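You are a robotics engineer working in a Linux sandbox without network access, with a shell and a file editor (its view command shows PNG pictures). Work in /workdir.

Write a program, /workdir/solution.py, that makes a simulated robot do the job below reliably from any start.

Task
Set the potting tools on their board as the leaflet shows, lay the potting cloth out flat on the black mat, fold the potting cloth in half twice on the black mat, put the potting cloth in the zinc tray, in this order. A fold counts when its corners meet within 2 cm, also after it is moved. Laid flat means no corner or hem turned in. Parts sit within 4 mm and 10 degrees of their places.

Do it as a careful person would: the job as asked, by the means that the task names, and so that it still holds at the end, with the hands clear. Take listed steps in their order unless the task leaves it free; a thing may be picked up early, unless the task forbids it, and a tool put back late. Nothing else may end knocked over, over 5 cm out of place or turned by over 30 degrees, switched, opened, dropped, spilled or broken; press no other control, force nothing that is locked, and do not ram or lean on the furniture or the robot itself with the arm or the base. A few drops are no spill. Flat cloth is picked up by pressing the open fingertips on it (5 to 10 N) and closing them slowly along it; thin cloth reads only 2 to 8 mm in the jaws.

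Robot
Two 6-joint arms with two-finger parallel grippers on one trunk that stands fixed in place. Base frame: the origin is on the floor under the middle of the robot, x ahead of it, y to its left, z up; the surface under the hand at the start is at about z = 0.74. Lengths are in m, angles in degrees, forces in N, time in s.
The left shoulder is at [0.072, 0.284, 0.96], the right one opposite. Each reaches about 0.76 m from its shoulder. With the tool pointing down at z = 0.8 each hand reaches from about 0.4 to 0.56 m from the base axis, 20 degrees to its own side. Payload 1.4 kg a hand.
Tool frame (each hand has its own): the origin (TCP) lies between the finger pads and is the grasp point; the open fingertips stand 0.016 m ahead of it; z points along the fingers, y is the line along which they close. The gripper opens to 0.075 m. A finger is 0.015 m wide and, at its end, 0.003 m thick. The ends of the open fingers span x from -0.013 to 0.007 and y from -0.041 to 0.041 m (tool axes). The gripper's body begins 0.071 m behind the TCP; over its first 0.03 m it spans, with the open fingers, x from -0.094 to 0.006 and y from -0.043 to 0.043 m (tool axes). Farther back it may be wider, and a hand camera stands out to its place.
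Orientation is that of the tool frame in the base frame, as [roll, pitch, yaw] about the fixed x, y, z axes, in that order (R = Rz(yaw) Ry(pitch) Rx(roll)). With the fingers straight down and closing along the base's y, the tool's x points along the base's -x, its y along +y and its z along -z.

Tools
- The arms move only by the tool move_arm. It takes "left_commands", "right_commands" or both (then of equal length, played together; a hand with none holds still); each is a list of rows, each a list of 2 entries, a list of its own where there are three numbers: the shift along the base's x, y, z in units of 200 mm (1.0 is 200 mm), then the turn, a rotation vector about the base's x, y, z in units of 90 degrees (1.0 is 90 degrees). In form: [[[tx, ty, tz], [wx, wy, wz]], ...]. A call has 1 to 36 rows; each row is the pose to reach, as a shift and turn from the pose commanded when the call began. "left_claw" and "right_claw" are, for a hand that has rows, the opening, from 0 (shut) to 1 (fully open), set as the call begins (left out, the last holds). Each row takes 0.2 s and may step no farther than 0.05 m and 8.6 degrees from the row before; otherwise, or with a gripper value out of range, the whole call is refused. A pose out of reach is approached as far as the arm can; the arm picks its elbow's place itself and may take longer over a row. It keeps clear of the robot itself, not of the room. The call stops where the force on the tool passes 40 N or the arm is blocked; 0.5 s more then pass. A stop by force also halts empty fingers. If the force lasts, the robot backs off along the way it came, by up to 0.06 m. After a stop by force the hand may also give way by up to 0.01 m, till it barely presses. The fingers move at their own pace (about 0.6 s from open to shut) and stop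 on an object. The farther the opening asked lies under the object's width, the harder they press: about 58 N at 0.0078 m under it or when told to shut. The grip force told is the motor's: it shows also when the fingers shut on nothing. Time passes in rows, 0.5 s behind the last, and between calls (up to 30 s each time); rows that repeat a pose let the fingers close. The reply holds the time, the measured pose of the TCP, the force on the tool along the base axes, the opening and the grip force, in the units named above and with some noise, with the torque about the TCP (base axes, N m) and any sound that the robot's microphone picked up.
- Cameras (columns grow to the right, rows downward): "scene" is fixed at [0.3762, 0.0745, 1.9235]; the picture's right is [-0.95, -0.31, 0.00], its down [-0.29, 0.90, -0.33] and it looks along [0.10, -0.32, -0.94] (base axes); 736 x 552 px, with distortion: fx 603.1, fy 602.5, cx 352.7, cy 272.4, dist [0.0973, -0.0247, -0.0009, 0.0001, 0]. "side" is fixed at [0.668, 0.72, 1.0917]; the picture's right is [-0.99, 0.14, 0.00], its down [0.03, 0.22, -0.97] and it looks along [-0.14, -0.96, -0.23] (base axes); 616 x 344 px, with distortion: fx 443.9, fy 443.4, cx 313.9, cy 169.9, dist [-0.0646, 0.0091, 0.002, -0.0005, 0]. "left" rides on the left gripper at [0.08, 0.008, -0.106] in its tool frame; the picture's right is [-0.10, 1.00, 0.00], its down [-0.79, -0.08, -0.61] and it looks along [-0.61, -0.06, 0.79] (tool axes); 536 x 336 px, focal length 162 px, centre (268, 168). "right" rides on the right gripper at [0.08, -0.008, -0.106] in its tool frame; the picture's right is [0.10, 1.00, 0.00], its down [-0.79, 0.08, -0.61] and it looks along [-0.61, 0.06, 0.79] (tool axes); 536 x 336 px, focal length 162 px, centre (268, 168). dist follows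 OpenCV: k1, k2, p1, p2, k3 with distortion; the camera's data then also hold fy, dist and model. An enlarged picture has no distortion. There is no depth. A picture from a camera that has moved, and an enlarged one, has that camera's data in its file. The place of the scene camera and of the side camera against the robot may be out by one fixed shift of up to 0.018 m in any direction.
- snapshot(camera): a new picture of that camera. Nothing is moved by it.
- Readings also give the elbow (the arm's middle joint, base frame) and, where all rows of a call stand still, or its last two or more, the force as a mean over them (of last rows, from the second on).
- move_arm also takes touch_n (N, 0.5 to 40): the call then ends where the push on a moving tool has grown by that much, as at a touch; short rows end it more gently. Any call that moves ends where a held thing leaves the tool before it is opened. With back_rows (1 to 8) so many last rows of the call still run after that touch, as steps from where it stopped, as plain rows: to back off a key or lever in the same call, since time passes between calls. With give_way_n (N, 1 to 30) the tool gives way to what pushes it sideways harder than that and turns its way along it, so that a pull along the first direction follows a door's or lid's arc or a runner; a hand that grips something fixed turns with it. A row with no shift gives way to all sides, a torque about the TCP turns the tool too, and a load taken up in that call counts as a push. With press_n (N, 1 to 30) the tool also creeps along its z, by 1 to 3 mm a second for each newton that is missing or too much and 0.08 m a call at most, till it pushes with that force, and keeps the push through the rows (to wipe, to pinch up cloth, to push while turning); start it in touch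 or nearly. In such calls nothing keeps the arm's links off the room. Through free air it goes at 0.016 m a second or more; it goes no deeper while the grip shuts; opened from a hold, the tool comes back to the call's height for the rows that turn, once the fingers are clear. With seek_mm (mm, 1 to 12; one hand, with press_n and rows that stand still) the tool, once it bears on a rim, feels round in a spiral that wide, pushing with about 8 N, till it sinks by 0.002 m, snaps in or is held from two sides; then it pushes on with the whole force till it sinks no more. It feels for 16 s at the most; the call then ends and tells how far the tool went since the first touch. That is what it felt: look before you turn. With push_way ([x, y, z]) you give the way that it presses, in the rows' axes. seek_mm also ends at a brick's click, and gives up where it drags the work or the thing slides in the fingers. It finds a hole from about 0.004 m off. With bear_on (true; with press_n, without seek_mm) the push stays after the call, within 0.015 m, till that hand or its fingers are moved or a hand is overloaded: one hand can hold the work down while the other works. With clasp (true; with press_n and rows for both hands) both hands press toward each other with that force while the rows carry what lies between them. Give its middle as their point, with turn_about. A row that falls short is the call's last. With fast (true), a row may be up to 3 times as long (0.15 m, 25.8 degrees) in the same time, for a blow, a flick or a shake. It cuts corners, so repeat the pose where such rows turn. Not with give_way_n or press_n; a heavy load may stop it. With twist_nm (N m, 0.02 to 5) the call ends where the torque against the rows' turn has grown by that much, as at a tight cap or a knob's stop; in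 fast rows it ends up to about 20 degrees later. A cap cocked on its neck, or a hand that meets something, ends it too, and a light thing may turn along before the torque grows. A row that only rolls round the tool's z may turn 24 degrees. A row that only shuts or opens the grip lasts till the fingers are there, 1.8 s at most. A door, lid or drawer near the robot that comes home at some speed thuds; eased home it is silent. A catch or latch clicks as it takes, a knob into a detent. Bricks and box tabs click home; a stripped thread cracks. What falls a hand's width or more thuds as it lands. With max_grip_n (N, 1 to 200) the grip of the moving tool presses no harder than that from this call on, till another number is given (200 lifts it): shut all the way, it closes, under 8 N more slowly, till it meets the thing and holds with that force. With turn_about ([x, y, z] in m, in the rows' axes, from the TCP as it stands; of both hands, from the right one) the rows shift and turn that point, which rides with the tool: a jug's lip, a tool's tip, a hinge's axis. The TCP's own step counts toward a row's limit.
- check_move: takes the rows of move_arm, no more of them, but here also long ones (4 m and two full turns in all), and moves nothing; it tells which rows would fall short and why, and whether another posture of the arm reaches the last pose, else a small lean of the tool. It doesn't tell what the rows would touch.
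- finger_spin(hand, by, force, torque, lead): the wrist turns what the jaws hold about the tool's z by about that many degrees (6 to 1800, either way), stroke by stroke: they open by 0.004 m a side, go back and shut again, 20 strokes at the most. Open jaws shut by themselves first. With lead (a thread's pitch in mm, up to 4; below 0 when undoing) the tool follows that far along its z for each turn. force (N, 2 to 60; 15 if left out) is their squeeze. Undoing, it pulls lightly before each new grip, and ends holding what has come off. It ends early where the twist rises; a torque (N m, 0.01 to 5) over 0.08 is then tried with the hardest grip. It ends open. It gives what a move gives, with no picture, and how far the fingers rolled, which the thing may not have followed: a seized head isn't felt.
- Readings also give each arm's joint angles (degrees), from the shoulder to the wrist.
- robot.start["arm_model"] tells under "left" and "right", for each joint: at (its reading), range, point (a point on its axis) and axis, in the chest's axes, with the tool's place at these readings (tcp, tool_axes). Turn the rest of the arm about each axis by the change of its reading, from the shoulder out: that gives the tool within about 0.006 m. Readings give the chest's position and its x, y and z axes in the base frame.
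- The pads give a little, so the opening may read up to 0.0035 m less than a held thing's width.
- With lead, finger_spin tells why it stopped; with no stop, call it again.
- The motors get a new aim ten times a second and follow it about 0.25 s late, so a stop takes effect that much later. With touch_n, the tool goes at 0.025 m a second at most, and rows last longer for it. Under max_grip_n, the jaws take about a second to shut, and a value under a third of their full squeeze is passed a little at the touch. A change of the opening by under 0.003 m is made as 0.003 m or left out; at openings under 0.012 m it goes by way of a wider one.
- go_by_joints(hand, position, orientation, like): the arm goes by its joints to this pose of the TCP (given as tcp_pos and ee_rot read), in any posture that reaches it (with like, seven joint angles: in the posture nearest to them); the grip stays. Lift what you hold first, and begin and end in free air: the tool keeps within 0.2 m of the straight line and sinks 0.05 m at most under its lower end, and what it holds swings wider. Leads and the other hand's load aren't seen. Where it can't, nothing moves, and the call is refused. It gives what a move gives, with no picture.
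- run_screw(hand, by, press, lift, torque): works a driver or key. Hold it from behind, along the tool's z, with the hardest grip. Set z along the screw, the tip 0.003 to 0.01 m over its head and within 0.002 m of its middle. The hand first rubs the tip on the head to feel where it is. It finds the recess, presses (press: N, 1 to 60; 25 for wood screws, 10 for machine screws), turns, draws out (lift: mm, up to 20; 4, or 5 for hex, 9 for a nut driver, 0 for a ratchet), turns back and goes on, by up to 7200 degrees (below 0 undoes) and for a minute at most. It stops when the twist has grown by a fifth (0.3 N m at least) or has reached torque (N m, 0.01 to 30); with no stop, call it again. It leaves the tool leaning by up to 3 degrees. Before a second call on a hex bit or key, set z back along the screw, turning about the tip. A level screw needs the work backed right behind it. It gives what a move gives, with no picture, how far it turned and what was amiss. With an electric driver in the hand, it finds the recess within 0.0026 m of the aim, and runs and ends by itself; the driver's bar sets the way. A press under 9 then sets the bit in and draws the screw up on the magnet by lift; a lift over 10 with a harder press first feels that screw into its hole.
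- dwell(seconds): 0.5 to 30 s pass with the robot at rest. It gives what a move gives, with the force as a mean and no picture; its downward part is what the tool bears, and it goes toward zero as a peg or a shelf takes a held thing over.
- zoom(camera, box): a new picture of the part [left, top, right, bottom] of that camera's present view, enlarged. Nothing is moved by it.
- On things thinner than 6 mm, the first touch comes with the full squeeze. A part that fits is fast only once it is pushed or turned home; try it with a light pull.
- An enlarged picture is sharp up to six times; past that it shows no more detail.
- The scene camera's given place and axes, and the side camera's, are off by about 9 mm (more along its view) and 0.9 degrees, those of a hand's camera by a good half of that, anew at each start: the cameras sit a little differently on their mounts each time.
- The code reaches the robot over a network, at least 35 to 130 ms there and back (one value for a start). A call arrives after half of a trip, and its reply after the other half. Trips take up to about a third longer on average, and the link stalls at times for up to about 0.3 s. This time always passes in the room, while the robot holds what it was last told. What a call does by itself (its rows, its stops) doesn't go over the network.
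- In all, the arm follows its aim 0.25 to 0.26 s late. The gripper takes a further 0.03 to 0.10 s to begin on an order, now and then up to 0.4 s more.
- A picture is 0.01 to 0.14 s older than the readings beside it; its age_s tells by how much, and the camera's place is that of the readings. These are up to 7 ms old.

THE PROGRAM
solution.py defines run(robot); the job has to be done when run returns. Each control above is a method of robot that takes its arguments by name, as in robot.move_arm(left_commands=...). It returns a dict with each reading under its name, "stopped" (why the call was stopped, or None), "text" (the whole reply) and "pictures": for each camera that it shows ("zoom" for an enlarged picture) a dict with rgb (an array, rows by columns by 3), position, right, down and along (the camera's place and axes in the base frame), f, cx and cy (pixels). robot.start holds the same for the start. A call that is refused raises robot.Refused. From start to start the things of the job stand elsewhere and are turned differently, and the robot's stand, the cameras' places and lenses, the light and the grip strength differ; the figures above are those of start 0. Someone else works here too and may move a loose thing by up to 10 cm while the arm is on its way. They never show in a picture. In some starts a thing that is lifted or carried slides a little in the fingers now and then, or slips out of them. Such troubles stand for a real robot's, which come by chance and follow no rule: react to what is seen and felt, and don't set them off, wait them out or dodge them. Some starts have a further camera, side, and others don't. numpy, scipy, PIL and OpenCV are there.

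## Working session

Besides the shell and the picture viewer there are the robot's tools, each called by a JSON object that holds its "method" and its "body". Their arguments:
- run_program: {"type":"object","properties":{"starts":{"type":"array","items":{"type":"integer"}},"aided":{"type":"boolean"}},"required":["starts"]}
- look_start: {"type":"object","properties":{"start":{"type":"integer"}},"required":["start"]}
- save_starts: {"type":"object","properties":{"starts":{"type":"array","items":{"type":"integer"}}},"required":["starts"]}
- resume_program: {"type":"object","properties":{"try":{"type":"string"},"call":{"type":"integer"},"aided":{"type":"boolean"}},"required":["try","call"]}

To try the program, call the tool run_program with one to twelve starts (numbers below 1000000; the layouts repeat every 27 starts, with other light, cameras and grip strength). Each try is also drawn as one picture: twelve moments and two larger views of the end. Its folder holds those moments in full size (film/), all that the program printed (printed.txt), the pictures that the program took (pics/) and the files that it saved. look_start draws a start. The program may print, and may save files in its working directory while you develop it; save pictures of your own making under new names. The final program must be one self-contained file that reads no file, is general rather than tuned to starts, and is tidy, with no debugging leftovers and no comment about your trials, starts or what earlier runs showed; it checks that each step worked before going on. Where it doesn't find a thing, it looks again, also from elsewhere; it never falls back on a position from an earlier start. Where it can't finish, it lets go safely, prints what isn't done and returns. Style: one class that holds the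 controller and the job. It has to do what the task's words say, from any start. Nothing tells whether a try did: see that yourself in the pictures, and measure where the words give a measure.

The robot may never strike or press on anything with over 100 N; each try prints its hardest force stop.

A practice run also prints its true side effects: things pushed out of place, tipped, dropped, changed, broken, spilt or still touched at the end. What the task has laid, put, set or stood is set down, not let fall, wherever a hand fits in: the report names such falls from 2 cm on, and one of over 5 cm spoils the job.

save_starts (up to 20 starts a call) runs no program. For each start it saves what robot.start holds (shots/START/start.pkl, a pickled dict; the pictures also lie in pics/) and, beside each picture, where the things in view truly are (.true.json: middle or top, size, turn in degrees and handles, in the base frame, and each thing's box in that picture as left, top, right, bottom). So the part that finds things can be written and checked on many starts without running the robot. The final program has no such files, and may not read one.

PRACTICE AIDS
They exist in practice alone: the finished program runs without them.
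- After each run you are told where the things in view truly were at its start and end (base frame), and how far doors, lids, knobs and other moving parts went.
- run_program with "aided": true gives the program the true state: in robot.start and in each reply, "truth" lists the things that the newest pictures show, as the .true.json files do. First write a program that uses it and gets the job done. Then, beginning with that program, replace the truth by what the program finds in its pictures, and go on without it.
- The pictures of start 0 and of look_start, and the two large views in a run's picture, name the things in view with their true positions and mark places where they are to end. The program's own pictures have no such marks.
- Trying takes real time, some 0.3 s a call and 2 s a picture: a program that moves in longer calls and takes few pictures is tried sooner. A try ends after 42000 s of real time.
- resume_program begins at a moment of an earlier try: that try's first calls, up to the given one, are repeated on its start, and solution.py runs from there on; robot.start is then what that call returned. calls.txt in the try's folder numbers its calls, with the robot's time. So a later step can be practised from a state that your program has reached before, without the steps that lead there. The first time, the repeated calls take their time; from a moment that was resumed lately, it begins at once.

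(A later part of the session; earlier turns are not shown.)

```bash
cd /workdir && cat src/a_geom.py src/c_body.py src/d_space.py
```

```text
"""Potting kit: set the tools on their board, spread the cloth, fold it twice, put it in the tray."""
import itertools
import math
from types import SimpleNamespace as NS

import cv2
import numpy as np
from scipy import ndimage, optimize
from scipy.spatial import cKDTree
from scipy.spatial.transform import Rotation

HANDS = ("left", "right")
SIDE = {"left": 1.0, "right": -1.0}
OTHER = {"left": "right", "right": "left"}
UP = np.array([0.0, 0.0, 1.0])


# ---------------------------------------------------------------- geometry

def unit(v):
    v = np.asarray(v, float)
    return v / (np.linalg.norm(v) + 1e-12)


def norm(v):
    return float(np.linalg.norm(v))


def wrap(a):
    return (a + math.pi) % (2 * math.pi) - math.pi


def heading(v):
    return math.atan2(v[1], v[0])


def direction(a):
    return np.array([math.cos(a), math.sin(a)])


def turn(vector):
    return cv2.Rodrigues(np.asarray(vector, float).reshape(3, 1))[0]


def turn_of(R):
    return Rotation.from_matrix(R[:3, :3]).as_rotvec()


def pose(R=None, p=None):
    T = np.eye(4)
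    if R is not None:
        T[:3, :3] = R
    if p is not None:
        T[:3, 3] = p
    return T


def flat_pose(x, y, z, yaw):
    return pose(turn([0, 0, yaw]), [x, y, z])


def inverse(T):
    return pose(T[:3, :3].T, -T[:3, :3].T @ T[:3, 3])


def apply(T, points):
    return np.asarray(points, float) @ T[:3, :3].T + T[:3, 3]


def shifted(T, by):
    return pose(T[:3, :3], T[:3, 3] + np.asarray(by, float))


def blend(A, B, s):
    R = turn(s * turn_of(B[:3, :3] @ A[:3, :3].T)) @ A[:3, :3]
    return pose(R, A[:3, 3] + s * (B[:3, 3] - A[:3, 3]))


def pose_change(A, B):
    """The shift and the turn, along the outer axes, that lead from one pose to another."""
    return np.array([B[:3, 3] - A[:3, 3], turn_of(B[:3, :3] @ A[:3, :3].T)])


def lift_to(xy, z):
    xy = np.asarray(xy, float)[..., :2]
    return np.concatenate([xy, np.broadcast_to(z, xy.shape[:-1])[..., None]], -1)


def hand_axes(yaw, lean=0.0, toward=None):
    """Tool axes with the fingers down and the gripper's back facing yaw, then leaning their tips toward a heading."""
    R = turn([0, 0, yaw]) @ np.diag([-1.0, 1.0, -1.0])
    toward = yaw if toward is None else toward
    return turn(lean * np.array([math.sin(toward), -math.cos(toward), 0.0])) @ R


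# ---------------------------------------------------------------- arm kinematics

SHOULDER = {h: np.array([0.06, 0.3 * SIDE[h], 0.96]) for h in HANDS}
UPPER_ARM, FOREARM, FOREARM_SET = 0.264, math.hypot(0.245, 0.06), math.atan2(0.06, 0.245)
WRIST_LINK, WRIST_IN_TOOL = 0.074, np.array([-0.044, 0.0, -0.1663])
JOINT_LOW = np.radians([-148, -88, 2, -88, 2, -118])
JOINT_HIGH = np.radians([173, 118, 175, 88, 178, 118])


def solve_arm(hand, T):
    """Joint angles for tool poses (... x 4 x 4), and the slack to the nearest limit (radians; below 0 is out of reach)."""
    s = SIDE[hand]
    x, y, z = T[..., :3, 0], T[..., :3, 1], T[..., :3, 2]
    w = T[..., :3, 3] + T[..., :3, :3] @ WRIST_IN_TOOL - SHOULDER[hand]
    swing = np.arctan2(w[..., 1], w[..., 0])
    c, n = np.cos(swing), np.sin(swing)
    z_out, z_side = c * z[..., 0] + n * z[..., 1], c * z[..., 1] - n * z[..., 0]
    pitch = np.arctan2(z_out, z[..., 2]) % (2 * np.pi)
    q5 = np.arccos(np.clip(-s * z_side, -1, 1))
    pivot = np.stack([c * np.cos(pitch), n * np.cos(pitch), -np.sin(pitch)], -1)
    q6 = s * np.arctan2((y * pivot).sum(-1), (x * pivot).sum(-1))
    out = np.hypot(w[..., 0], w[..., 1]) - 0.02 - WRIST_LINK * np.sin(pitch)
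    high = w[..., 2] - WRIST_LINK * np.cos(pitch)
    bend_cos = (out ** 2 + high ** 2 - UPPER_ARM ** 2 - FOREARM ** 2) / (2 * UPPER_ARM * FOREARM)
    bend = np.arccos(np.clip(bend_cos, -1, 1))
    q2 = np.arctan2(out, high) - np.arctan2(FOREARM * np.sin(bend), UPPER_ARM + FOREARM * np.cos(bend))
    q3 = bend + FOREARM_SET
    q = np.stack([-s * swing, q2, q3, pitch - q2 - q3, q5, q6], -1)
    slack = np.minimum(q - JOINT_LOW, JOINT_HIGH - q).min(-1)
    return q, np.minimum(slack, np.where(bend_cos < 1, bend - 0.2, 0.8 - bend_cos))


def arm_joints(hand, q):
    """Shoulder, elbow, forearm end and wrist of an arm at these joint angles (... x 4 x 3)."""
    swing = -SIDE[hand] * q[..., 0]
    angles = np.stack([q[..., 1], q[..., 1] + q[..., 2] - FOREARM_SET, q[..., 1] + q[..., 2] + q[..., 3]], -1)
    lengths = np.array([UPPER_ARM, FOREARM, WRIST_LINK])
    start = np.zeros_like(angles[..., :1])
    out = 0.02 + np.concatenate([start, np.cumsum(lengths * np.sin(angles), -1)], -1)
    high = np.concatenate([start, np.cumsum(lengths * np.cos(angles), -1)], -1)
    return SHOULDER[hand] + np.stack([out * np.cos(swing)[..., None], out * np.sin(swing)[..., None], high], -1)


def tool_pose(hand, q):
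    s = SIDE[hand]
    R = (turn([0, 0, -s * q[0]]) @ turn([0, q[1] + q[2] + q[3], 0]) @ turn([-s * q[4], 0, 0]) @ turn([0, q[5], 0])
         @ turn([s * math.pi / 2, 0, 0]))
    return pose(R, arm_joints(hand, np.asarray(q))[3] - R @ WRIST_IN_TOOL)


def read_pose(reading, hand):
    R = Rotation.from_euler("xyz", reading[hand + "_ee_rot"], degrees=True).as_matrix()
    return pose(R, reading[hand + "_tcp_pos"])


# ---------------------------------------------------------------- cameras

def camera_of(picture):
    axes = np.array([picture["right"], picture["down"], picture["along"]], float).T
    u, _, vt = np.linalg.svd(axes)
    dist = picture.get("dist")
    return NS(T=pose(u @ vt, picture["position"]), rgb=picture.get("rgb"),
              f=np.array([picture["f"], picture.get("fy", picture["f"])], float),
              c=np.array([picture["cx"], picture["cy"]], float) - 0.5,
              dist=np.zeros(5) if dist is None else np.array(dist, float))


def moved_camera(cam, T):
    return NS(**{**vars(cam), "T": T})


def distortion(cam, n):
    k1, k2, p1, p2, k3 = cam.dist[:5]
    x, y = n[..., 0], n[..., 1]
    r2 = np.minimum(x * x + y * y, 1.5)
    k = 1 + r2 * (k1 + r2 * (k2 + r2 * k3))
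    return np.stack([x * k + 2 * p1 * x * y + p2 * (r2 + 2 * x * x), y * k + p1 * (r2 + 2 * y * y) + 2 * p2 * x * y], -1)


def project(cam, points):
    v = (np.asarray(points, float) - cam.T[:3, 3]) @ cam.T[:3, :3]
    n = v[..., :2] / np.maximum(v[..., 2:], 1e-4)
    if cam.dist.any():
        n = distortion(cam, n)
    return n * cam.f + cam.c


def rays(cam, pixels):
    seen = (np.asarray(pixels, float) - cam.c) / cam.f
    n = seen
    if cam.dist.any():
        for _ in range(8):
            n = n + seen - distortion(cam, n)
    return lift_to(n, 1.0) @ cam.T[:3, :3].T


def on_plane(cam, pixels, z):
    d = rays(cam, pixels)
    return cam.T[:3, 3] + d * ((z - cam.T[2, 3]) / d[..., 2])[..., None]


def sample(image, pixels):
    px = np.clip(pixels, -1e4, 1e4).astype(np.float32)
    return cv2.remap(image, px[..., 0], px[..., 1], cv2.INTER_LINEAR, borderMode=cv2.BORDER_CONSTANT)


def in_view(cam, pixels, margin=1):
    h, w = cam.rgb.shape[:2]
    return ((pixels[..., 0] >= margin) & (pixels[..., 0] <= w - 1 - margin)
            & (pixels[..., 1] >= margin) & (pixels[..., 1] <= h - 1 - margin))


# ---------------------------------------------------------------- the robot's own shape and errors

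PLATFORM = (np.array([0.04, 0.0, 0.83]), np.array([0.12, 0.43, 0.032]))
PARKED = np.radians([-100, -5, 105, 70, 90, 0])
ROW_UNITS, ROW_LIMITS = np.array([0.2, math.pi / 2]), np.array([0.0495, 0.148])
FULL_GAP, TIP = 0.075, 0.016
FINGERTIP = np.array([0.0, 0.0, TIP])
# Sections of a finger: height along the tool's z, x of its back edge, and thickness.
FINGER = ((0.016, -0.005, 0.003), (0.008, -0.012, 0.005), (0.0, -0.018, 0.008), (-0.009, -0.028, 0.011),
          (-0.019, -0.042, 0.015), (-0.03, -0.066, 0.018), (-0.047, -0.096, 0.024))


def nominal_mount(hand):
    s = SIDE[hand]
    along, right = unit([-0.6085, -0.0595 * s, 0.7913]), unit([-0.0973 * s, 0.9953, 0.0])
    return pose(np.array([right, np.cross(along, right), along]).T, [0.0792, 0.008 * s - 0.0007, -0.106])


MOUNT = {h: nominal_mount(h) for h in HANDS}
HAND_LENS = {"f": np.array([162.0, 162.0]), "c": np.array([267.5, 167.5]), "dist": np.zeros(5)}
# Spreads of an arm's errors: joint zeros, backlash, sag of joints 2 to 5, its foot, and its camera's turn and shift.
ERROR_SPREAD = np.concatenate([np.radians([2.0] * 6), np.radians([0.1, 0.1, 0.1, 0.25, 0.25, 0.4]),
                               np.radians([2.0, 2.0, 5.0, 4.0]), [0.012, 0.012, 0.008], np.radians([0.6] * 3), [0.004] * 3])
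FRICTION_BAND = np.radians([0.38, 1.35, 0.85, 0.65, 0.64, 0.58])


def joint_errors(errors, q, sense):
    """True less read joint angles; sense is the way each joint last moved."""
    pitch = q[..., 1] + q[..., 2] + q[..., 3]
    hand = 0.14 * np.sin(pitch)
    fore = hand + FOREARM * np.sin(q[..., 1] + q[..., 2] - FOREARM_SET)
    zero = np.zeros_like(hand)
    levers = np.stack([zero, fore + UPPER_ARM * np.sin(q[..., 1]) - 0.35, fore - 0.25, hand, 0.07 * np.cos(q[..., 4]), zero], -1)
    return errors[:6] + errors[6:12] * sense + np.r_[0, errors[12:16], 0] * levers


def true_pose(hand, errors, q, sense):
    return shifted(tool_pose(hand, q + joint_errors(errors, q, sense)), errors[16:19])


def true_mount(hand, errors):
    return nudged(MOUNT[hand], errors[19:25])


# The corners of the open fingertips that a hand's camera sees farthest out.
TIP_CORNERS = np.array([[0.0062, s * (FULL_GAP / 2 + 0.0015), TIP - 0.0006] for s in (-1, 1)])


def fingertip_pixels(hand, pictures):
    """Where the open fingertips show in a hand's camera: they alone stay dark in all of its pictures."""
    brightest, found = np.max([p.rgb for p in pictures], 0).mean(2).astype(np.float32), []
    for x, y in project(NS(T=MOUNT[hand], **HAND_LENS), TIP_CORNERS).astype(int) - 20:
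        patch = cv2.resize(brightest[y:y + 48, x:x + 40], None, fx=5, fy=5, interpolation=cv2.INTER_CUBIC)
        dark = np.percentile(patch[-60:], 15)
        labels = ndimage.label(ndimage.binary_opening(patch < dark + 22, iterations=3))[0]
        core = labels == 1 + np.bincount(labels[-5], minlength=2)[1:].argmax()
        light = np.maximum(ndimage.grey_dilation(ndimage.grey_opening(patch, 15), 17), dark + 44)
        rows, columns = np.nonzero(ndimage.binary_dilation(core, iterations=5) & (patch < (dark + light) / 2))
        top = (columns[rows < rows.min() + 5].mean(), rows.min()) if len(rows) else (0, 0)
        found.append(np.add(top, 0.5) / 5 - 0.5 + [x, y])
    return np.array(found)


def friction_load(q):
    """The shoulder's friction grows with the arm's reach; factors on FRICTION_BAND."""
    reach = UPPER_ARM * math.sin(q[1]) + 0.5 * FOREARM * math.sin(q[1] + q[2] - FOREARM_SET)
    return np.array([1, 0.3 + 2.5 * abs(reach), 1, 1, 1, 1])


def box_corners(middle, half):
    return np.asarray(middle) + np.array(list(itertools.product((-1, 1), repeat=3))) * half


def paint_hull(mask, cam, points):
    """Paints the convex hull of the points that lie in front of the camera."""
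    points = points[(points - cam.T[:3, 3]) @ cam.T[:3, 2] > 0.008]
    if len(points) > 2:
        pixels = np.clip(project(cam, points), -4000, 4000)
        cv2.fillConvexPoly(mask, cv2.convexHull(np.round(pixels).astype(np.int32)), 1)


def hand_blocks(gap):
    """Convex pieces that hold a gripper with this opening, as corner points in its tool frame."""
    fingers = [np.array([[x, s * (gap / 2 + y), z] for z, xs, thick in ((TIP, (-0.013, 0.007), 0.003), (-0.075, (-0.1, 0.007), 0.03))
                         for x in xs for y in (0, thick)]) for s in (1, -1)]
    return fingers + [box_corners([-0.044, 0, -0.087], [0.052, 0.06, 0.018]), box_corners([-0.044, 0, -0.14], [0.04, 0.04, 0.04])]


def cover(cam, mask):
    """Blanks every colour where the mask is set."""
    cam.covered = mask > 0
    cam.tones[cam.covered] = (5.0, 5.0, 0.0)
    cam.maps = {}
    return cam


STIFFNESS = np.array([80.0, 80.0, 80.0, 20.0, 10.0, 10.0])


def give(hand, q):
    """How far the motors' aims, and the commanded fingertips, must lead for each newton that those push straight down."""
    tips = np.array([apply(tool_pose(hand, q + d), FINGERTIP) for d in np.vstack([np.zeros(6), 1e-4 * np.eye(6)])])
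    J = (tips[1:] - tips[0]) / 1e-4
    lead = -J @ UP / STIFFNESS
    return lead, J.T @ lead


# ---------------------------------------------------------------- free space

STRAY, SHOVE_RUN, RIM_GAP = 0.041, 0.012, 0.034


def solid(T, half, radius=0.0):
    """A box with this pose and half size, grown sideways by a radius; with no width it is a cylinder."""
    return NS(T=T, half=np.asarray(half, float), radius=radius)


def distance_to(s, points):
    d = np.abs((points - s.T[:3, 3]) @ s.T[:3, :3]) - s.half
    x, y, z = d[..., 0], d[..., 1], d[..., 2]
    side = np.hypot(np.maximum(x, 0), np.maximum(y, 0)) + np.minimum(np.maximum(x, y), 0) - s.radius
    return np.hypot(np.maximum(side, 0), np.maximum(z, 0)) + np.minimum(np.maximum(side, z), 0)


def hand_balls(gap):
    """Balls (x, y, z, radius) that fill out a gripper with this opening, its wrist and its camera, in the tool frame."""
    balls = []
    for s, (z, back, thick) in itertools.product((1, -1), FINGER):
        r = thick / 2
        xs = np.linspace(back + r, 0.007 - r, math.ceil((0.007 - back) / max(0.012, thick)) + 1)
        balls += [(x, s * (gap / 2 + r), z - r * (z > 0.01), r) for x in xs]
    balls += [(x, y, -0.073, 0.014) for x in np.linspace(-0.083, -0.005, 4) for y in np.linspace(-0.033, 0.033, 4)]
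    balls += [(-0.044, 0, z, 0.033) for z in (-0.1, -0.13)] + [(-0.088, 0, -0.1, 0.02), (*WRIST_IN_TOOL, 0.052)]
    return np.array(balls + [(x, 0, -0.12, 0.013) for x in (0.0, 0.025, 0.05, 0.07)] + [(0.093, 0, -0.117, 0.024)])


def arm_balls(hand, q):
    """Centres (... x n x 3) and radii of balls along the upper arm, the forearm and the wrist link."""
    joints = arm_joints(hand, q)
    centres = [joints[..., i, :] * (1 - s) + joints[..., i + 1, :] * s
               for i, s in ((0, 0.4), (0, 0.7), (1, 0), (1, 0.2), (1, 0.4), (1, 0.6), (1, 0.8), (2, 0), (2, 0.5))]
    return np.stack(centres, -2), np.array([0.04, 0.04, 0.055, 0.055, 0.05, 0.045, 0.045, 0.045, 0.045])


def placed(T, points):
    """The points under each of the poses (m x n x 3)."""
    return points @ np.swapaxes(T[..., :3, :3], -1, -2) + T[..., None, :3, 3]


def least_distance(solids, centres, radii):
    """For each of m sets of balls, the least distance to any of the solids, up to 5 cm."""
    least = np.full(len(centres), 0.05)
    middle = centres.mean(1)
    size = np.linalg.norm(centres - middle[:, None], axis=2).max(1) + radii.max()
    for s in solids:
        near = distance_to(s, middle) - size < least
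        if near.any():
            least[near] = np.minimum(least[near], (distance_to(s, centres[near]) - radii).min(1))
    return least


# Tool axes for an arm that points along x: every roll, with leans outward and to either side.
STANCES = np.array([turn([side, 0, 0]) @ hand_axes(yaw, lean, 0.0) for yaw in np.radians(np.arange(-112, 113, 14))
                    for lean in np.radians(np.arange(-24, 101, 8)) for side in np.radians([-22, 0, 22])])
NEAR_TURNS = np.array([turn([side, 0, 0]) @ turn([0, lean, 0]) for lean in np.radians(np.arange(-48, 49, 6))
                       for side in np.radians([-12, 0, 12])])


def tip_poses(R, points):
    """Tool poses with these axes that put the fingertips at the points."""
    T = np.tile(np.eye(4), (len(R), 1, 1))
    T[:, :3, :3], T[:, :3, 3] = R, points - R @ FINGERTIP
    return T


def waypoints(corners, spacing):
    """The polylines of one or two hands (hands x corners x 3) cut up in step, and each cut's place among the corners."""
    corners = np.asarray(corners, float)
    parts, places = [], []
    for i in range(corners.shape[1] - 1):
        count = math.ceil(np.linalg.norm(corners[:, i + 1] - corners[:, i], axis=1).max() / spacing + 1e-6)
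        s = (np.arange(count) + 1) / count
        parts.append(corners[:, i, None] * (1 - s[:, None]) + corners[:, i + 1, None] * s[:, None])
        places.append(i + s)
    return np.concatenate(parts, 1), np.concatenate(places)


def arms_crossing(places):
    """A rough cost for hands at these places (n x 2 for each) that stand in the way of each other's arm."""
    cost = 0.0
    for h in HANDS:
        arm, other = places[h] - SHOULDER[h][:2], places[OTHER[h]] - SHOULDER[h][:2]
        aside = SIDE[h] * (arm[:, 1] * other[:, 0] - arm[:, 0] * other[:, 1]) / np.linalg.norm(arm, axis=1)
        cost = cost + 25 * np.maximum(0.15 - aside, 0) * ((arm * (other - arm)).sum(1) < 0)
    return cost
```

```bash
cd /workdir && cat src/g_arms.py src/h_plan.py
```

```text
class PottingJob:
    """Drives the two arms through the whole job."""

    def __init__(self, robot):
        self.robot = robot
        self.reading = robot.start
        self.errors = {h: np.zeros(len(ERROR_SPREAD)) for h in HANDS}
        self.band = {h: np.tile(FRICTION_BAND, (2, 1)) for h in HANDS}
        self.aim = {h: self.motor_angles(h) for h in HANDS}
        self.sense = {h: np.zeros(6) for h in HANDS}
        self.aim_lost = dict.fromkeys(HANDS, True)
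        self.gains = {name: colour_gain(p["rgb"]) for name, p in robot.start["pictures"].items()}
        self.scene, self.scene_pose = camera_of(robot.start["pictures"]["scene"]), None
        self.mat = self.board = self.tray = None
        self.poses, self.seated, self.decoys = {}, set(), []
        self.ground, self.heap, self.homes = None, [], {}

    # ------------------------------------------------------------ moving

    def motor_angles(self, hand):
        return solve_arm(hand, read_pose(self.reading, hand))[0]

    def where(self, hand):
        return true_pose(hand, self.errors[hand], self.motor_angles(hand), self.sense[hand])

    def gap(self, hand):
        return self.reading[hand + "_finger_gap"]

    def angles_for(self, hand, T):
        """Motor angles that put the tool at these true poses, backlash aside, and their slack."""
        q, slack = solve_arm(hand, pose(p=-self.errors[hand][16:19]) @ T)
        q = q - joint_errors(self.errors[hand], q, 0.0)
        return q, np.minimum(slack + 0.07 * (slack > 0), np.minimum(q - JOINT_LOW, JOINT_HIGH - q).min(-1))

    def aims_along(self, hand, path):
        """Motor aims that lead each joint along a path through its friction band and backlash."""
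        anchor, sense = self.motor_angles(hand), self.sense[hand].copy()
        play = self.errors[hand][6:12]
        lag = self.aim[hand] - anchor
        anchor = anchor + play * sense
        aims, senses = [], []
        for q in path:
            moving = np.abs(q - anchor) > 0.0015
            way = np.sign(q - anchor)
            band = np.where(way > 0, *self.band[hand]) * friction_load(q)
            stuck = np.clip(lag * way, band, 1.6 * band) if len(path) == 1 else band
            lag, sense, anchor = np.where(moving, way * stuck, lag), np.where(moving, way, sense), np.where(moving, q, anchor)
            aims.append(np.clip(anchor - play * sense + lag, JOINT_LOW, JOINT_HIGH))
            senses.append(sense)
        return aims, senses

    def regain_aim(self, hand):
        """Aims the motors where they stand: a stop or a pressing move leaves their aim unknown."""
        self.aim[hand], self.aim_lost[hand] = self.motor_angles(hand), False
        try:
            self.reading = self.robot.go_by_joints(hand=hand, position=self.reading[hand + "_tcp_pos"], like=self.reading[hand + "_joint angles"],
                                                   orientation=self.reading[hand + "_ee_rot"])
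        except self.robot.Refused:
            self.aim_lost[hand] = True

    def next_rows(self, goals, stretch):
        """Takes as many motor aims off the list as make one call; gives the rows and the last aims."""
        last = {h: self.aim[h] for h in goals[0]}
        origins = {h: tool_pose(h, q) for h, q in last.items()}
        rows, before = {h: [] for h in last}, {h: np.zeros((2, 3)) for h in last}
        for _ in range(36):
            for parts in itertools.count(1):
                aims = {h: q + (goals[0][h] - q) / parts for h, q in last.items()}
                row = {h: pose_change(origins[h], tool_pose(h, q)) for h, q in aims.items()}
                if all((np.linalg.norm(row[h] - before[h], axis=1) <= stretch * ROW_LIMITS).all() for h in last):
                    break
            last, before = aims, row
            for h in last:
                rows[h].append((row[h] / ROW_UNITS[:, None]).tolist())
            if parts == 1:
                goals.pop(0)
            if not goals or max(norm(r[1]) for r in row.values()) > 2.4:
                break
        return rows, last

    def play(self, paths, claws=None, still=1, free=False, **options):
        """Runs joint paths of one or both hands together; returns why it was stopped, or None."""
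        for h in paths:
            if self.aim_lost[h] and "press_n" not in options:
                self.regain_aim(h)
        plans = {h: self.aims_along(h, p) for h, p in paths.items()}
        goals = [{h: plans[h][0][min(i, len(p) - 1)] for h, p in paths.items()} for i in range(max(map(len, paths.values())) + still)]
        start, stopped = {h: self.motor_angles(h) for h in paths}, None
        while goals and not stopped:
            rows, aims = self.next_rows(goals, 3 if options.get("fast") else 1)
            call = {h + "_commands": r for h, r in rows.items()}
            call.update({h + "_claw": float(np.clip(gap / FULL_GAP, 0, 1)) for h, gap in (claws or {}).items()})
            self.reading, claws = self.robot.move_arm(**call, **options), None
            self.aim.update(aims)
            stopped = self.reading["stopped"]
        for h in paths:
            q, sense = self.motor_angles(h), plans[h][1][-1]
            self.aim_lost[h] = bool(stopped or "press_n" in options or self.aim_lost[h])
            moved = np.abs(q - start[h]) > 0.003
            self.sense[h] = np.where(moved, np.sign(q - start[h]) if stopped else sense, self.sense[h])
            if free and still and not self.aim_lost[h]:
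                self.learn_friction(h, [start[h], *paths[h]], sense)
        return stopped

    def learn_friction(self, hand, path, sense):
        """Follows how far each joint trails its aim, up and down, after it has moved slowly through free air."""
        q = self.motor_angles(hand)
        slow = ((q - path[0]) * sense > 0.006) & (np.abs(path[-1] - path[-2]) < 0.06)
        seen = np.clip((self.aim[hand] - q) * sense / friction_load(q), 0.2 * FRICTION_BAND, 2.2 * FRICTION_BAND)
        self.band[hand] += 0.25 * np.array([slow & (sense > 0), slow & (sense < 0)]) * (seen - self.band[hand])

    def line(self, hand, goal, step=0.04, start=None):
        """Joint path of a straight move, one entry for each 0.2 s."""
        start = self.where(hand) if start is None else start
        count = math.ceil(max(norm(goal[:3, 3] - start[:3, 3]) / step, norm(turn_of(inverse(start) @ goal)) / 0.13, 1e-9))
        return list(self.angles_for(hand, np.array([blend(start, goal, (i + 1) / count) for i in range(count)]))[0])

    def swing(self, hand, goal, start=None):
        """Joint path with all joints turning evenly to these motor angles."""
        start = self.motor_angles(hand) if start is None else start
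        poses = [tool_pose(hand, start + (goal - start) * s) for s in np.linspace(0, 1, 9)]
        steps = [inverse(A) @ B for A, B in zip(poses, poses[1:])]
        count = math.ceil(8 * max(max(norm(S[:3, 3]) / 0.045, norm(turn_of(S)) / 0.136) for S in steps) + 1e-9)
        return [start + (goal - start) * (i + 1) / count for i in range(count)]

    def settle(self, hand, goal, within=0.0012, tries=4):
        """Nudges the tool until it rests at a pose, its height less strictly."""
        for _ in range(tries):
            shift, twist = pose_change(self.where(hand), goal)
            if (norm(shift * [1, 1, 0.4]) < within and norm(twist) < 0.02) or self.play({hand: [self.angles_for(hand, goal)[0]]}):
                break

    def set_jaws(self, hand, gap, rows=3, **options):
        return self.play({hand: [self.motor_angles(hand) + self.errors[hand][6:12] * self.sense[hand]]}, {hand: gap}, rows - 1, **options)

    # ------------------------------------------------------------ looking

    def picture(self, name, box=None):
        """A developed picture with the camera at its best known pose and the robot blanked out."""
        if box is None:
            cam = camera_of(self.robot.snapshot(camera=name)["pictures"][name])
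            if self.gains.get(name) is None:
                self.gains[name] = colour_gain(cam.rgb)
        else:
            cam = camera_of(self.robot.zoom(camera=name, box=[int(round(b)) for b in box])["pictures"]["zoom"])
        if name in HANDS:
            cam.angles, cam.sense = solve_arm(name, cam.T @ inverse(MOUNT[name]))[0], self.sense[name].copy()
            cam.T = true_pose(name, self.errors[name], cam.angles, cam.sense) @ true_mount(name, self.errors[name])
        elif self.scene_pose is not None:
            cam.T = self.scene_pose
        gain = self.gains[name]
        return cover(develop(cam, np.ones(3) if gain is None else gain), self.robot_mask(cam, name))

    def robot_mask(self, cam, name):
        mask = np.zeros(cam.rgb.shape[:2], np.uint8)
        paint_hull(mask, cam, box_corners(*PLATFORM))
        for hand in HANDS:
            T = cam.T @ inverse(true_mount(hand, self.errors[hand])) if hand == name else self.where(hand)
            for block in hand_blocks(self.gap(hand)):
                paint_hull(mask, cam, apply(T, block))
            if hand != name:
                joints = np.vstack([SHOULDER[hand] - 0.08 * UP, arm_joints(hand, self.motor_angles(hand))])
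                for a, b in zip(joints, joints[1:]):
                    paint_hull(mask, cam, np.vstack([box_corners(a, 0.035), box_corners(b, 0.035)]))
        return cv2.dilate(mask, np.ones((5, 5), np.uint8))

    def survey(self):
        """Finds mat, board and tray in the scene camera and fits that camera's pose to them."""
        cam = self.picture("scene")
        mat, board = find_mat(cam)[0], find_board(cam)[0]

        def views(v):
            c, b = moved_camera(cam, nudged(cam.T, v)), slid(board, v[9:])
            return [(c, slid(mat, v[6:9]), MAT_EDGES, None), (c, b, lambda: board_edges(c, b), None)]

        fit = fit_outlines(views, [0.015] * 3 + [0.012] * 3 + [0.02, 0.02, 0.05] * 2, (8, 5, 3, 2))
        self.scene_pose, self.mat, self.board = nudged(cam.T, fit.v), slid(mat, fit.v[6:9]), slid(board, fit.v[9:])
        self.tray = find_tray(moved_camera(cam, self.scene_pose))[0]
        return fit

    def sight_landmarks(self, hand, cam, reaches):
        """Fits the pose of a hand's camera to the mat and the board."""
        T = true_pose(hand, self.errors[hand], cam.angles, cam.sense) @ true_mount(hand, self.errors[hand])

        def views(v):
            c = moved_camera(cam, nudged(T, v))
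            return [(c, self.mat, MAT_EDGES, None), (c, self.board, lambda: board_edges(c, self.board), None)]

        fit = fit_outlines(views, np.repeat([0.06, 0.02], 3), reaches)
        return NS(hand=hand, angles=cam.angles, sense=cam.sense, covariance=fit.covariance, from_mat=inverse(self.mat) @ nudged(T, fit.v))

    def calibration_poses(self, hand, count):
        """Well spread postures, high over the table, from which the hand camera sees the mat's edges."""
        rng = np.random.default_rng(0)
        rim = apply(self.mat, MAT_EDGES[0].points[::6])
        options = []
        for _ in range(1500):
            p = np.r_[self.mat[:2, 3] + rng.uniform(-0.42, 0.42, 2), rng.uniform(0.94, 1.02)]
            out = heading(p - SHOULDER[hand])
            T = pose(hand_axes(out + rng.uniform(-1.6, 1.6), rng.uniform(0, 0.7), out + rng.uniform(-1.2, 1.2)), p)
            q, slack = solve_arm(hand, T)
            if slack < 0.1 or p[0] < 0.27 or SIDE[hand] * p[1] < -0.2 or abs(out) > 1.3 or not self.clear_of_leaflet(p, 0.14):
                continue
            v = apply(inverse(T @ MOUNT[hand]), rim)
            n = v[:, :2] / np.maximum(v[:, 2:], 1e-3)
            seen = (np.abs(n[:, 0]) < 1.6) & (np.abs(n[:, 1]) < 1.0) & ((n[:, 1] < -0.1) | (np.abs(n[:, 0]) > 0.8))
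            options.append((seen.mean(), q))
        options = np.array([q for _, q in sorted(options, key=lambda o: -o[0])[:max(3 * count, len(options) // 2)]])
        chosen, scale = [options[0]], np.array([1.5, 1.5, 1.0, 1.0, 1.5, 0.6])
        while len(chosen) < count:
            chosen.append(options[np.min([np.linalg.norm((options - c) * scale, axis=1) for c in chosen], 0).argmax()])
        route = [min(chosen, key=lambda q: q[0])]
        while len(route) < count:
            route.append(min((q for q in chosen if not any(q is r for r in route)), key=lambda q: np.abs(q - route[-1]).max()))
        return route

    def clear_of_leaflet(self, p, margin):
        return True if self.board is None else (apply(inverse(self.table_frame()), p)[0] < 0.27 - margin + 0.05)

    def table_frame(self):
        """The mat's pose turned so that its x points from the robot toward the back of the table."""
        across = unit(self.board[:2, 3] - self.tray[:2, 3])
        yaw = heading(self.mat[:, 0])
        yaw += round(wrap(heading(across) - math.pi / 2 - yaw) / (math.pi / 2)) * math.pi / 2
        return flat_pose(*self.mat[:3, 3], yaw)

    def fit_arms(self, sightings, tips):
        """Fits both arms' errors and the place of the surveyed table to the hand cameras' poses and fingertip pixels."""
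        size = len(ERROR_SPREAD)
        spread = np.r_[ERROR_SPREAD, ERROR_SPREAD, 0.025, 0.025, 0.02]
        noise = np.diag([0.004 ** 2] * 3 + [0.001 ** 2] * 3)
        whiten = [np.linalg.inv(np.linalg.cholesky(s.covariance + noise)) for s in sightings]

        def misses(w):
            errors, mat = dict(zip(HANDS, (w * spread)[:-3].reshape(2, size))), slid(self.mat, (w * spread)[-3:])
            mounts = {h: true_mount(h, errors[h]) for h in HANDS}
            out = [(project(NS(T=mounts[h], **HAND_LENS), TIP_CORNERS) - tips[h]).ravel() / 0.3 for h in HANDS]
            for s, W in zip(sightings, whiten):
                model = true_pose(s.hand, errors[s.hand], s.angles, s.sense) @ mounts[s.hand]
                out.append(W @ pose_change(mat @ s.from_mat, model)[::-1].ravel())
            return np.concatenate([w] + [miss / (1 + miss @ miss / 40) ** 0.35 for miss in out])

        start = np.r_[self.errors["left"], self.errors["right"], 0, 0, 0] / spread
        result = optimize.least_squares(misses, start, method="lm", xtol=1e-4, ftol=1e-4)
        v = result.x * spread
        move = slid(self.mat, v[-3:]) @ inverse(self.mat)
        self.errors = dict(zip(HANDS, v[:-3].reshape(2, size)))
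        self.scene_pose, self.mat, self.board, self.tray = (move @ T for T in (self.scene_pose, self.mat, self.board, self.tray))
        self.tip_miss = result.fun[len(spread):len(spread) + 8] * 0.3  # DEV
        return np.linalg.norm(result.fun[len(spread) + 8:].reshape(-1, 6), axis=1)

    def calibrate(self):
        """Each hand looks at the table from several postures; that gives its arm's errors and the scene camera's."""
        views = {hand: [] for hand in HANDS}
        for hand in HANDS:
            for q in self.calibration_poses(hand, 9):
                self.play({hand: self.swing(hand, q)}, still=4, free=True)
                views[hand].append(self.picture(hand))
            self.park([hand])
            self.gains[hand] = np.median([g for g in (colour_gain(cam.rgb) for cam in views[hand]) if g is not None], 0)
            for cam in views[hand]:
                cover(develop(cam, self.gains[hand]), cam.covered)
        tips = {hand: fingertip_pixels(hand, views[hand]) for hand in HANDS}
        for reaches in ((30, 20, 12, 7, 4, 2), (8, 4, 2)):
            sightings = [self.sight_landmarks(hand, cam, reaches) for hand in HANDS for cam in views[hand]]
            misses = self.fit_arms(sightings, tips)
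        self.sightings = sightings  # DEV
        return misses

    # ------------------------------------------------------------ keeping clear

    def solids(self, skip=()):
        found = {"platform": [solid(pose(p=PLATFORM[0]), PLATFORM[1])]}
        found["table"] = [solid(pose(p=[0, 0, TABLE_Z - 0.1]), (3, 3, 0.1))]
        found.update(self.furniture(), **self.item_solids(), heap=self.heap)
        return [s for name, parts in found.items() if name not in skip for s in parts]

    def furniture(self):
        F = self.table_frame()
        rim = [solid(self.tray @ pose(p=[*(TRAY_HALF * side), 0]), (*np.where(side, 0.002, TRAY_HALF), TRAY_RIM))
               for side in ((1, 0), (-1, 0), (0, 1), (0, -1))]
        return {"board": [solid(shifted(self.board, -UP * 0.02), (*BOARD_HALF, 0.02))], "tray": rim,
                "leaflet": [solid(F @ pose(turn([0, 0.55, 0]), [0.38, 0.335, 0.1]), (0.06, 0.25, 0.17))],
                "wall": [solid(F @ pose(p=[0.97, 0, 0]), (0.5, 3, 3))]}

    def item_solids(self):
        return {item.name: [solid(self.poses[item.name] @ s.T, s.half, s.radius) for s in item.solids] for item in KIT if item.name in self.poses}

    def clearance(self, hand, T, q, gap, skip=(), load=None):
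        """Least distance of an arm, at true tool poses T with angles q, from the things round it and the other arm."""
        balls = hand_balls(gap) if load is None else np.vstack([hand_balls(gap), load])
        centres, solids = placed(T, balls[:, :3]), self.solids(skip)
        links, link_radii = arm_balls(hand, q)
        least = np.minimum(least_distance(solids, centres, balls[:, 3]), least_distance(solids, links, link_radii))
        if OTHER[hand] not in skip:
            other = OTHER[hand]
            theirs = hand_balls(self.gap(other))[::3]
            others, other_radii = arm_balls(other, self.motor_angles(other))
            others = np.vstack([others, apply(self.where(other), theirs[:, :3]), SHOULDER[other], SHOULDER[other] - 0.06 * UP])
            other_radii = np.r_[other_radii, theirs[:, 3] + 0.01, 0.06, 0.06]
            mine, radii = np.concatenate([centres[:, ::3], links], 1), np.r_[balls[::3, 3] + 0.01, link_radii]
            for centre, radius in zip(others, other_radii):
                least = np.minimum(least, (np.linalg.norm(mine - centre, axis=2) - radii).min(1) - radius)
        foot = solid(pose(p=SHOULDER[hand] - 0.05 * UP), (0, 0, 0.1), 0.055)
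        return np.minimum(least, least_distance([foot], centres, balls[:, 3]))

    def pose_quality(self, hand, T, gap, skip=(), load=None):
        """Joint slack and clearance for true tool poses; poses out of reach get no clearance."""
        q, slack = self.angles_for(hand, T)
        room, ok = np.full(len(T), -1.0), slack > 0.02
        if ok.any():
            room[ok] = self.clearance(hand, T[ok], q[ok], gap, skip, load)
        return slack, room

    def way_to(self, hand, goal, gap=0.0, load=None, skip=()):
        """Joint path to these motor angles, by way of a raised posture where the direct way is not clear."""
        start, width = self.motor_angles(hand), max(gap, self.gap(hand))

        def room(route):
            q = np.concatenate([np.linspace(a, b, int(np.abs(b - a).max() / 0.04) + 2) for a, b in zip(route, route[1:])])
            T = np.array([true_pose(hand, self.errors[hand], x, 0.0) for x in q])
            clear = self.clearance(hand, T, q, width, skip, load)
            from_start, to_goal = (np.linalg.norm(T[:, :3, 3] - T[i, :3, 3], axis=1) for i in (0, -1))
            wanted = np.minimum(0.03, np.minimum(clear[0] - 0.004 + 0.1 * from_start, clear[-1] - 0.004 + 0.1 * to_goal))
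            return (clear - wanted).min()

        def raised(q, by):
            return np.clip(q - by * np.array([0, 1.0, 0.2, -0.8, 0, 0]), JOINT_LOW + 0.05, JOINT_HIGH - 0.05)

        def folded(q):
            return np.r_[q[0], PARKED[1:4] - [0.25, 0, 0.25], PARKED[4], q[5]]

        routes = [[start, goal]] + [[start, raised((start + goal) / 2, by), goal] for by in (0.2, 0.45)]
        routes += [[start, raised(start, by), raised(goal, by), goal] for by in (0.2, 0.45)]
        routes += [[start, raised(start, 0.25), folded(start), folded(goal), raised(goal, 0.25), goal]]
        route = next((r for r in routes if room(r) >= 0), None) or max(routes, key=room)
        return [q for a, b in zip(route, route[1:]) for q in self.swing(hand, b, a)]

    def travel(self, hand, T, gap=None, load=None, skip=(), **options):
        """Takes an arm clear of everything to a tool pose, setting its opening on the way."""
        path = self.way_to(hand, self.angles_for(hand, T)[0], gap or 0.0, load, skip)
        return self.play({hand: path}, None if gap is None else {hand: gap}, free=True, **options)

    def park(self, hands=HANDS):
        """Folds arms out to their sides, clear of the table and of the scene camera's view."""
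        hands = [h for h in hands if np.abs(self.motor_angles(h) - PARKED).max() > 0.1]
        if hands:
            self.play({h: self.way_to(h, PARKED) if self.mat is not None else self.swing(h, PARKED) for h in hands}, free=True)

    def arms_apart(self, poses, gap=0.01):
        """Least distance between the two arms at these tool poses (n x 4 x 4 for each)."""
        balls, sets = hand_balls(gap)[::2], []
        for h in HANDS:
            links, radii = arm_balls(h, self.angles_for(h, poses[h])[0])
            sets.append(np.concatenate([placed(poses[h], balls[:, :3]), links], 1))
        radii, (a, b) = np.r_[balls[:, 3] + 0.004, radii], sets
        squares = (a ** 2).sum(2)[:, :, None] + (b ** 2).sum(2)[:, None] - 2 * a @ b.transpose(0, 2, 1)
        return (np.sqrt(np.maximum(squares, 0)) - radii[:, None] - radii).min((1, 2))

    def tip(self, hand):
        return apply(self.where(hand), FINGERTIP)

    def plan_carry(self, hand, points, start, wishes, strict=0.7, gap=0.01):
        """Tool poses, near the wished axes, that lead the fingertips from a start pose through points; and their cost."""
        last = self.angles_for(hand, start)[0][None]
        body = hand_balls(gap)
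        body = body[body[:, 2] < -0.005]
        totals, layers = np.zeros(1), []
        for p, wish in zip(points, wishes):
            T = tip_poses(np.concatenate([wish @ NEAR_TURNS, turn([0, 0, heading(p - SHOULDER[hand])]) @ STANCES]), p)
            q, slack = self.angles_for(hand, T)
            cost = strict * (1 - T[:, :3, 1] @ wish[:, 1]) + 0.7 * (1 - T[:, :3, 2] @ wish[:, 2]) + 3 * np.maximum(0.2 - slack, 0)
            best = np.argsort(cost + 100 * (slack < 0.04))[:min(250, (slack >= 0.04).sum())]
            if not len(best):
                return None, math.inf
            T, q = T[best], q[best]
            room = self.clearance(hand, T, q, gap, skip=("table", OTHER[hand]))
            room = np.minimum(room, (placed(T, body[:, :3])[..., 2] - body[:, 3]).min(1) - MAT_Z + 0.018)
            cost = cost[best] + 60 * np.maximum(0.028 - room, 0) + 50 * (room < 0.008)
            steps = totals + 3 * (((q[:, None] - last) * [1, 1, 1, 1, 1, 0.6]) ** 2).sum(2)
            layers.append((T, steps.argmin(1)))
            totals, last = steps.min(1) + cost, q
        k, poses = totals.argmin(), []
        for T, back in layers[::-1]:
            poses.insert(0, T[k])
            k = back[k]
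        return poses, float(totals.min())

    def follow(self, plans, step=0.03, **options):
        """Leads one or both hands through their poses in step with each other."""
        last, paths = {h: self.where(h) for h in plans}, {h: [] for h in plans}
        for goals in zip(*plans.values()):
            goals = dict(zip(plans, goals))
            count = max(len(self.line(h, goals[h], step, last[h])) for h in plans)
            for h in plans:
                between = [blend(last[h], goals[h], (i + 1) / count) for i in range(count)]
                tips = np.linspace(apply(last[h], FINGERTIP), apply(goals[h], FINGERTIP), count + 1)[1:]
                paths[h] += list(self.angles_for(h, tip_poses(np.array(between)[:, :3, :3], tips))[0])
            last = goals
        return self.play(paths, **{"free": True, **options})

    def plan_routes(self, starts, routes, axes=None, strict=0.7):
        """Plans the fingertips' polylines from start poses; axes are the wished tool axes at their corners."""
        plans, total = {}, 0.0
        points, at = waypoints([[apply(starts[h], FINGERTIP), *routes[h]] for h in routes], 0.06)
        for h, p in zip(routes, points):
            marks = [pose(R) for R in [starts[h][:3, :3], *(axes[h] if axes else [starts[h][:3, :3]] * len(routes[h]))]]
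            wishes = [blend(marks[math.ceil(s) - 1], marks[math.ceil(s)], s - math.ceil(s) + 1)[:3, :3] for s in at]
            plans[h], cost = self.plan_carry(h, p, starts[h], wishes, strict)
            total += cost
        if len(plans) == 2 and total < 50:
            total += 50 * (self.arms_apart({h: np.array(plans[h]) for h in HANDS}).min() < 0.01)
        return plans, total

    def carry(self, routes, axes=None, step=0.03, strict=0.7, **options):
        """Leads the fingertips of one or both hands along polylines; returns False if there is no clear way."""
        plans, cost = self.plan_routes({h: self.where(h) for h in routes}, routes, axes, strict)
        if cost < 50:
            self.follow(plans, step, **options)
        return cost < 50
```

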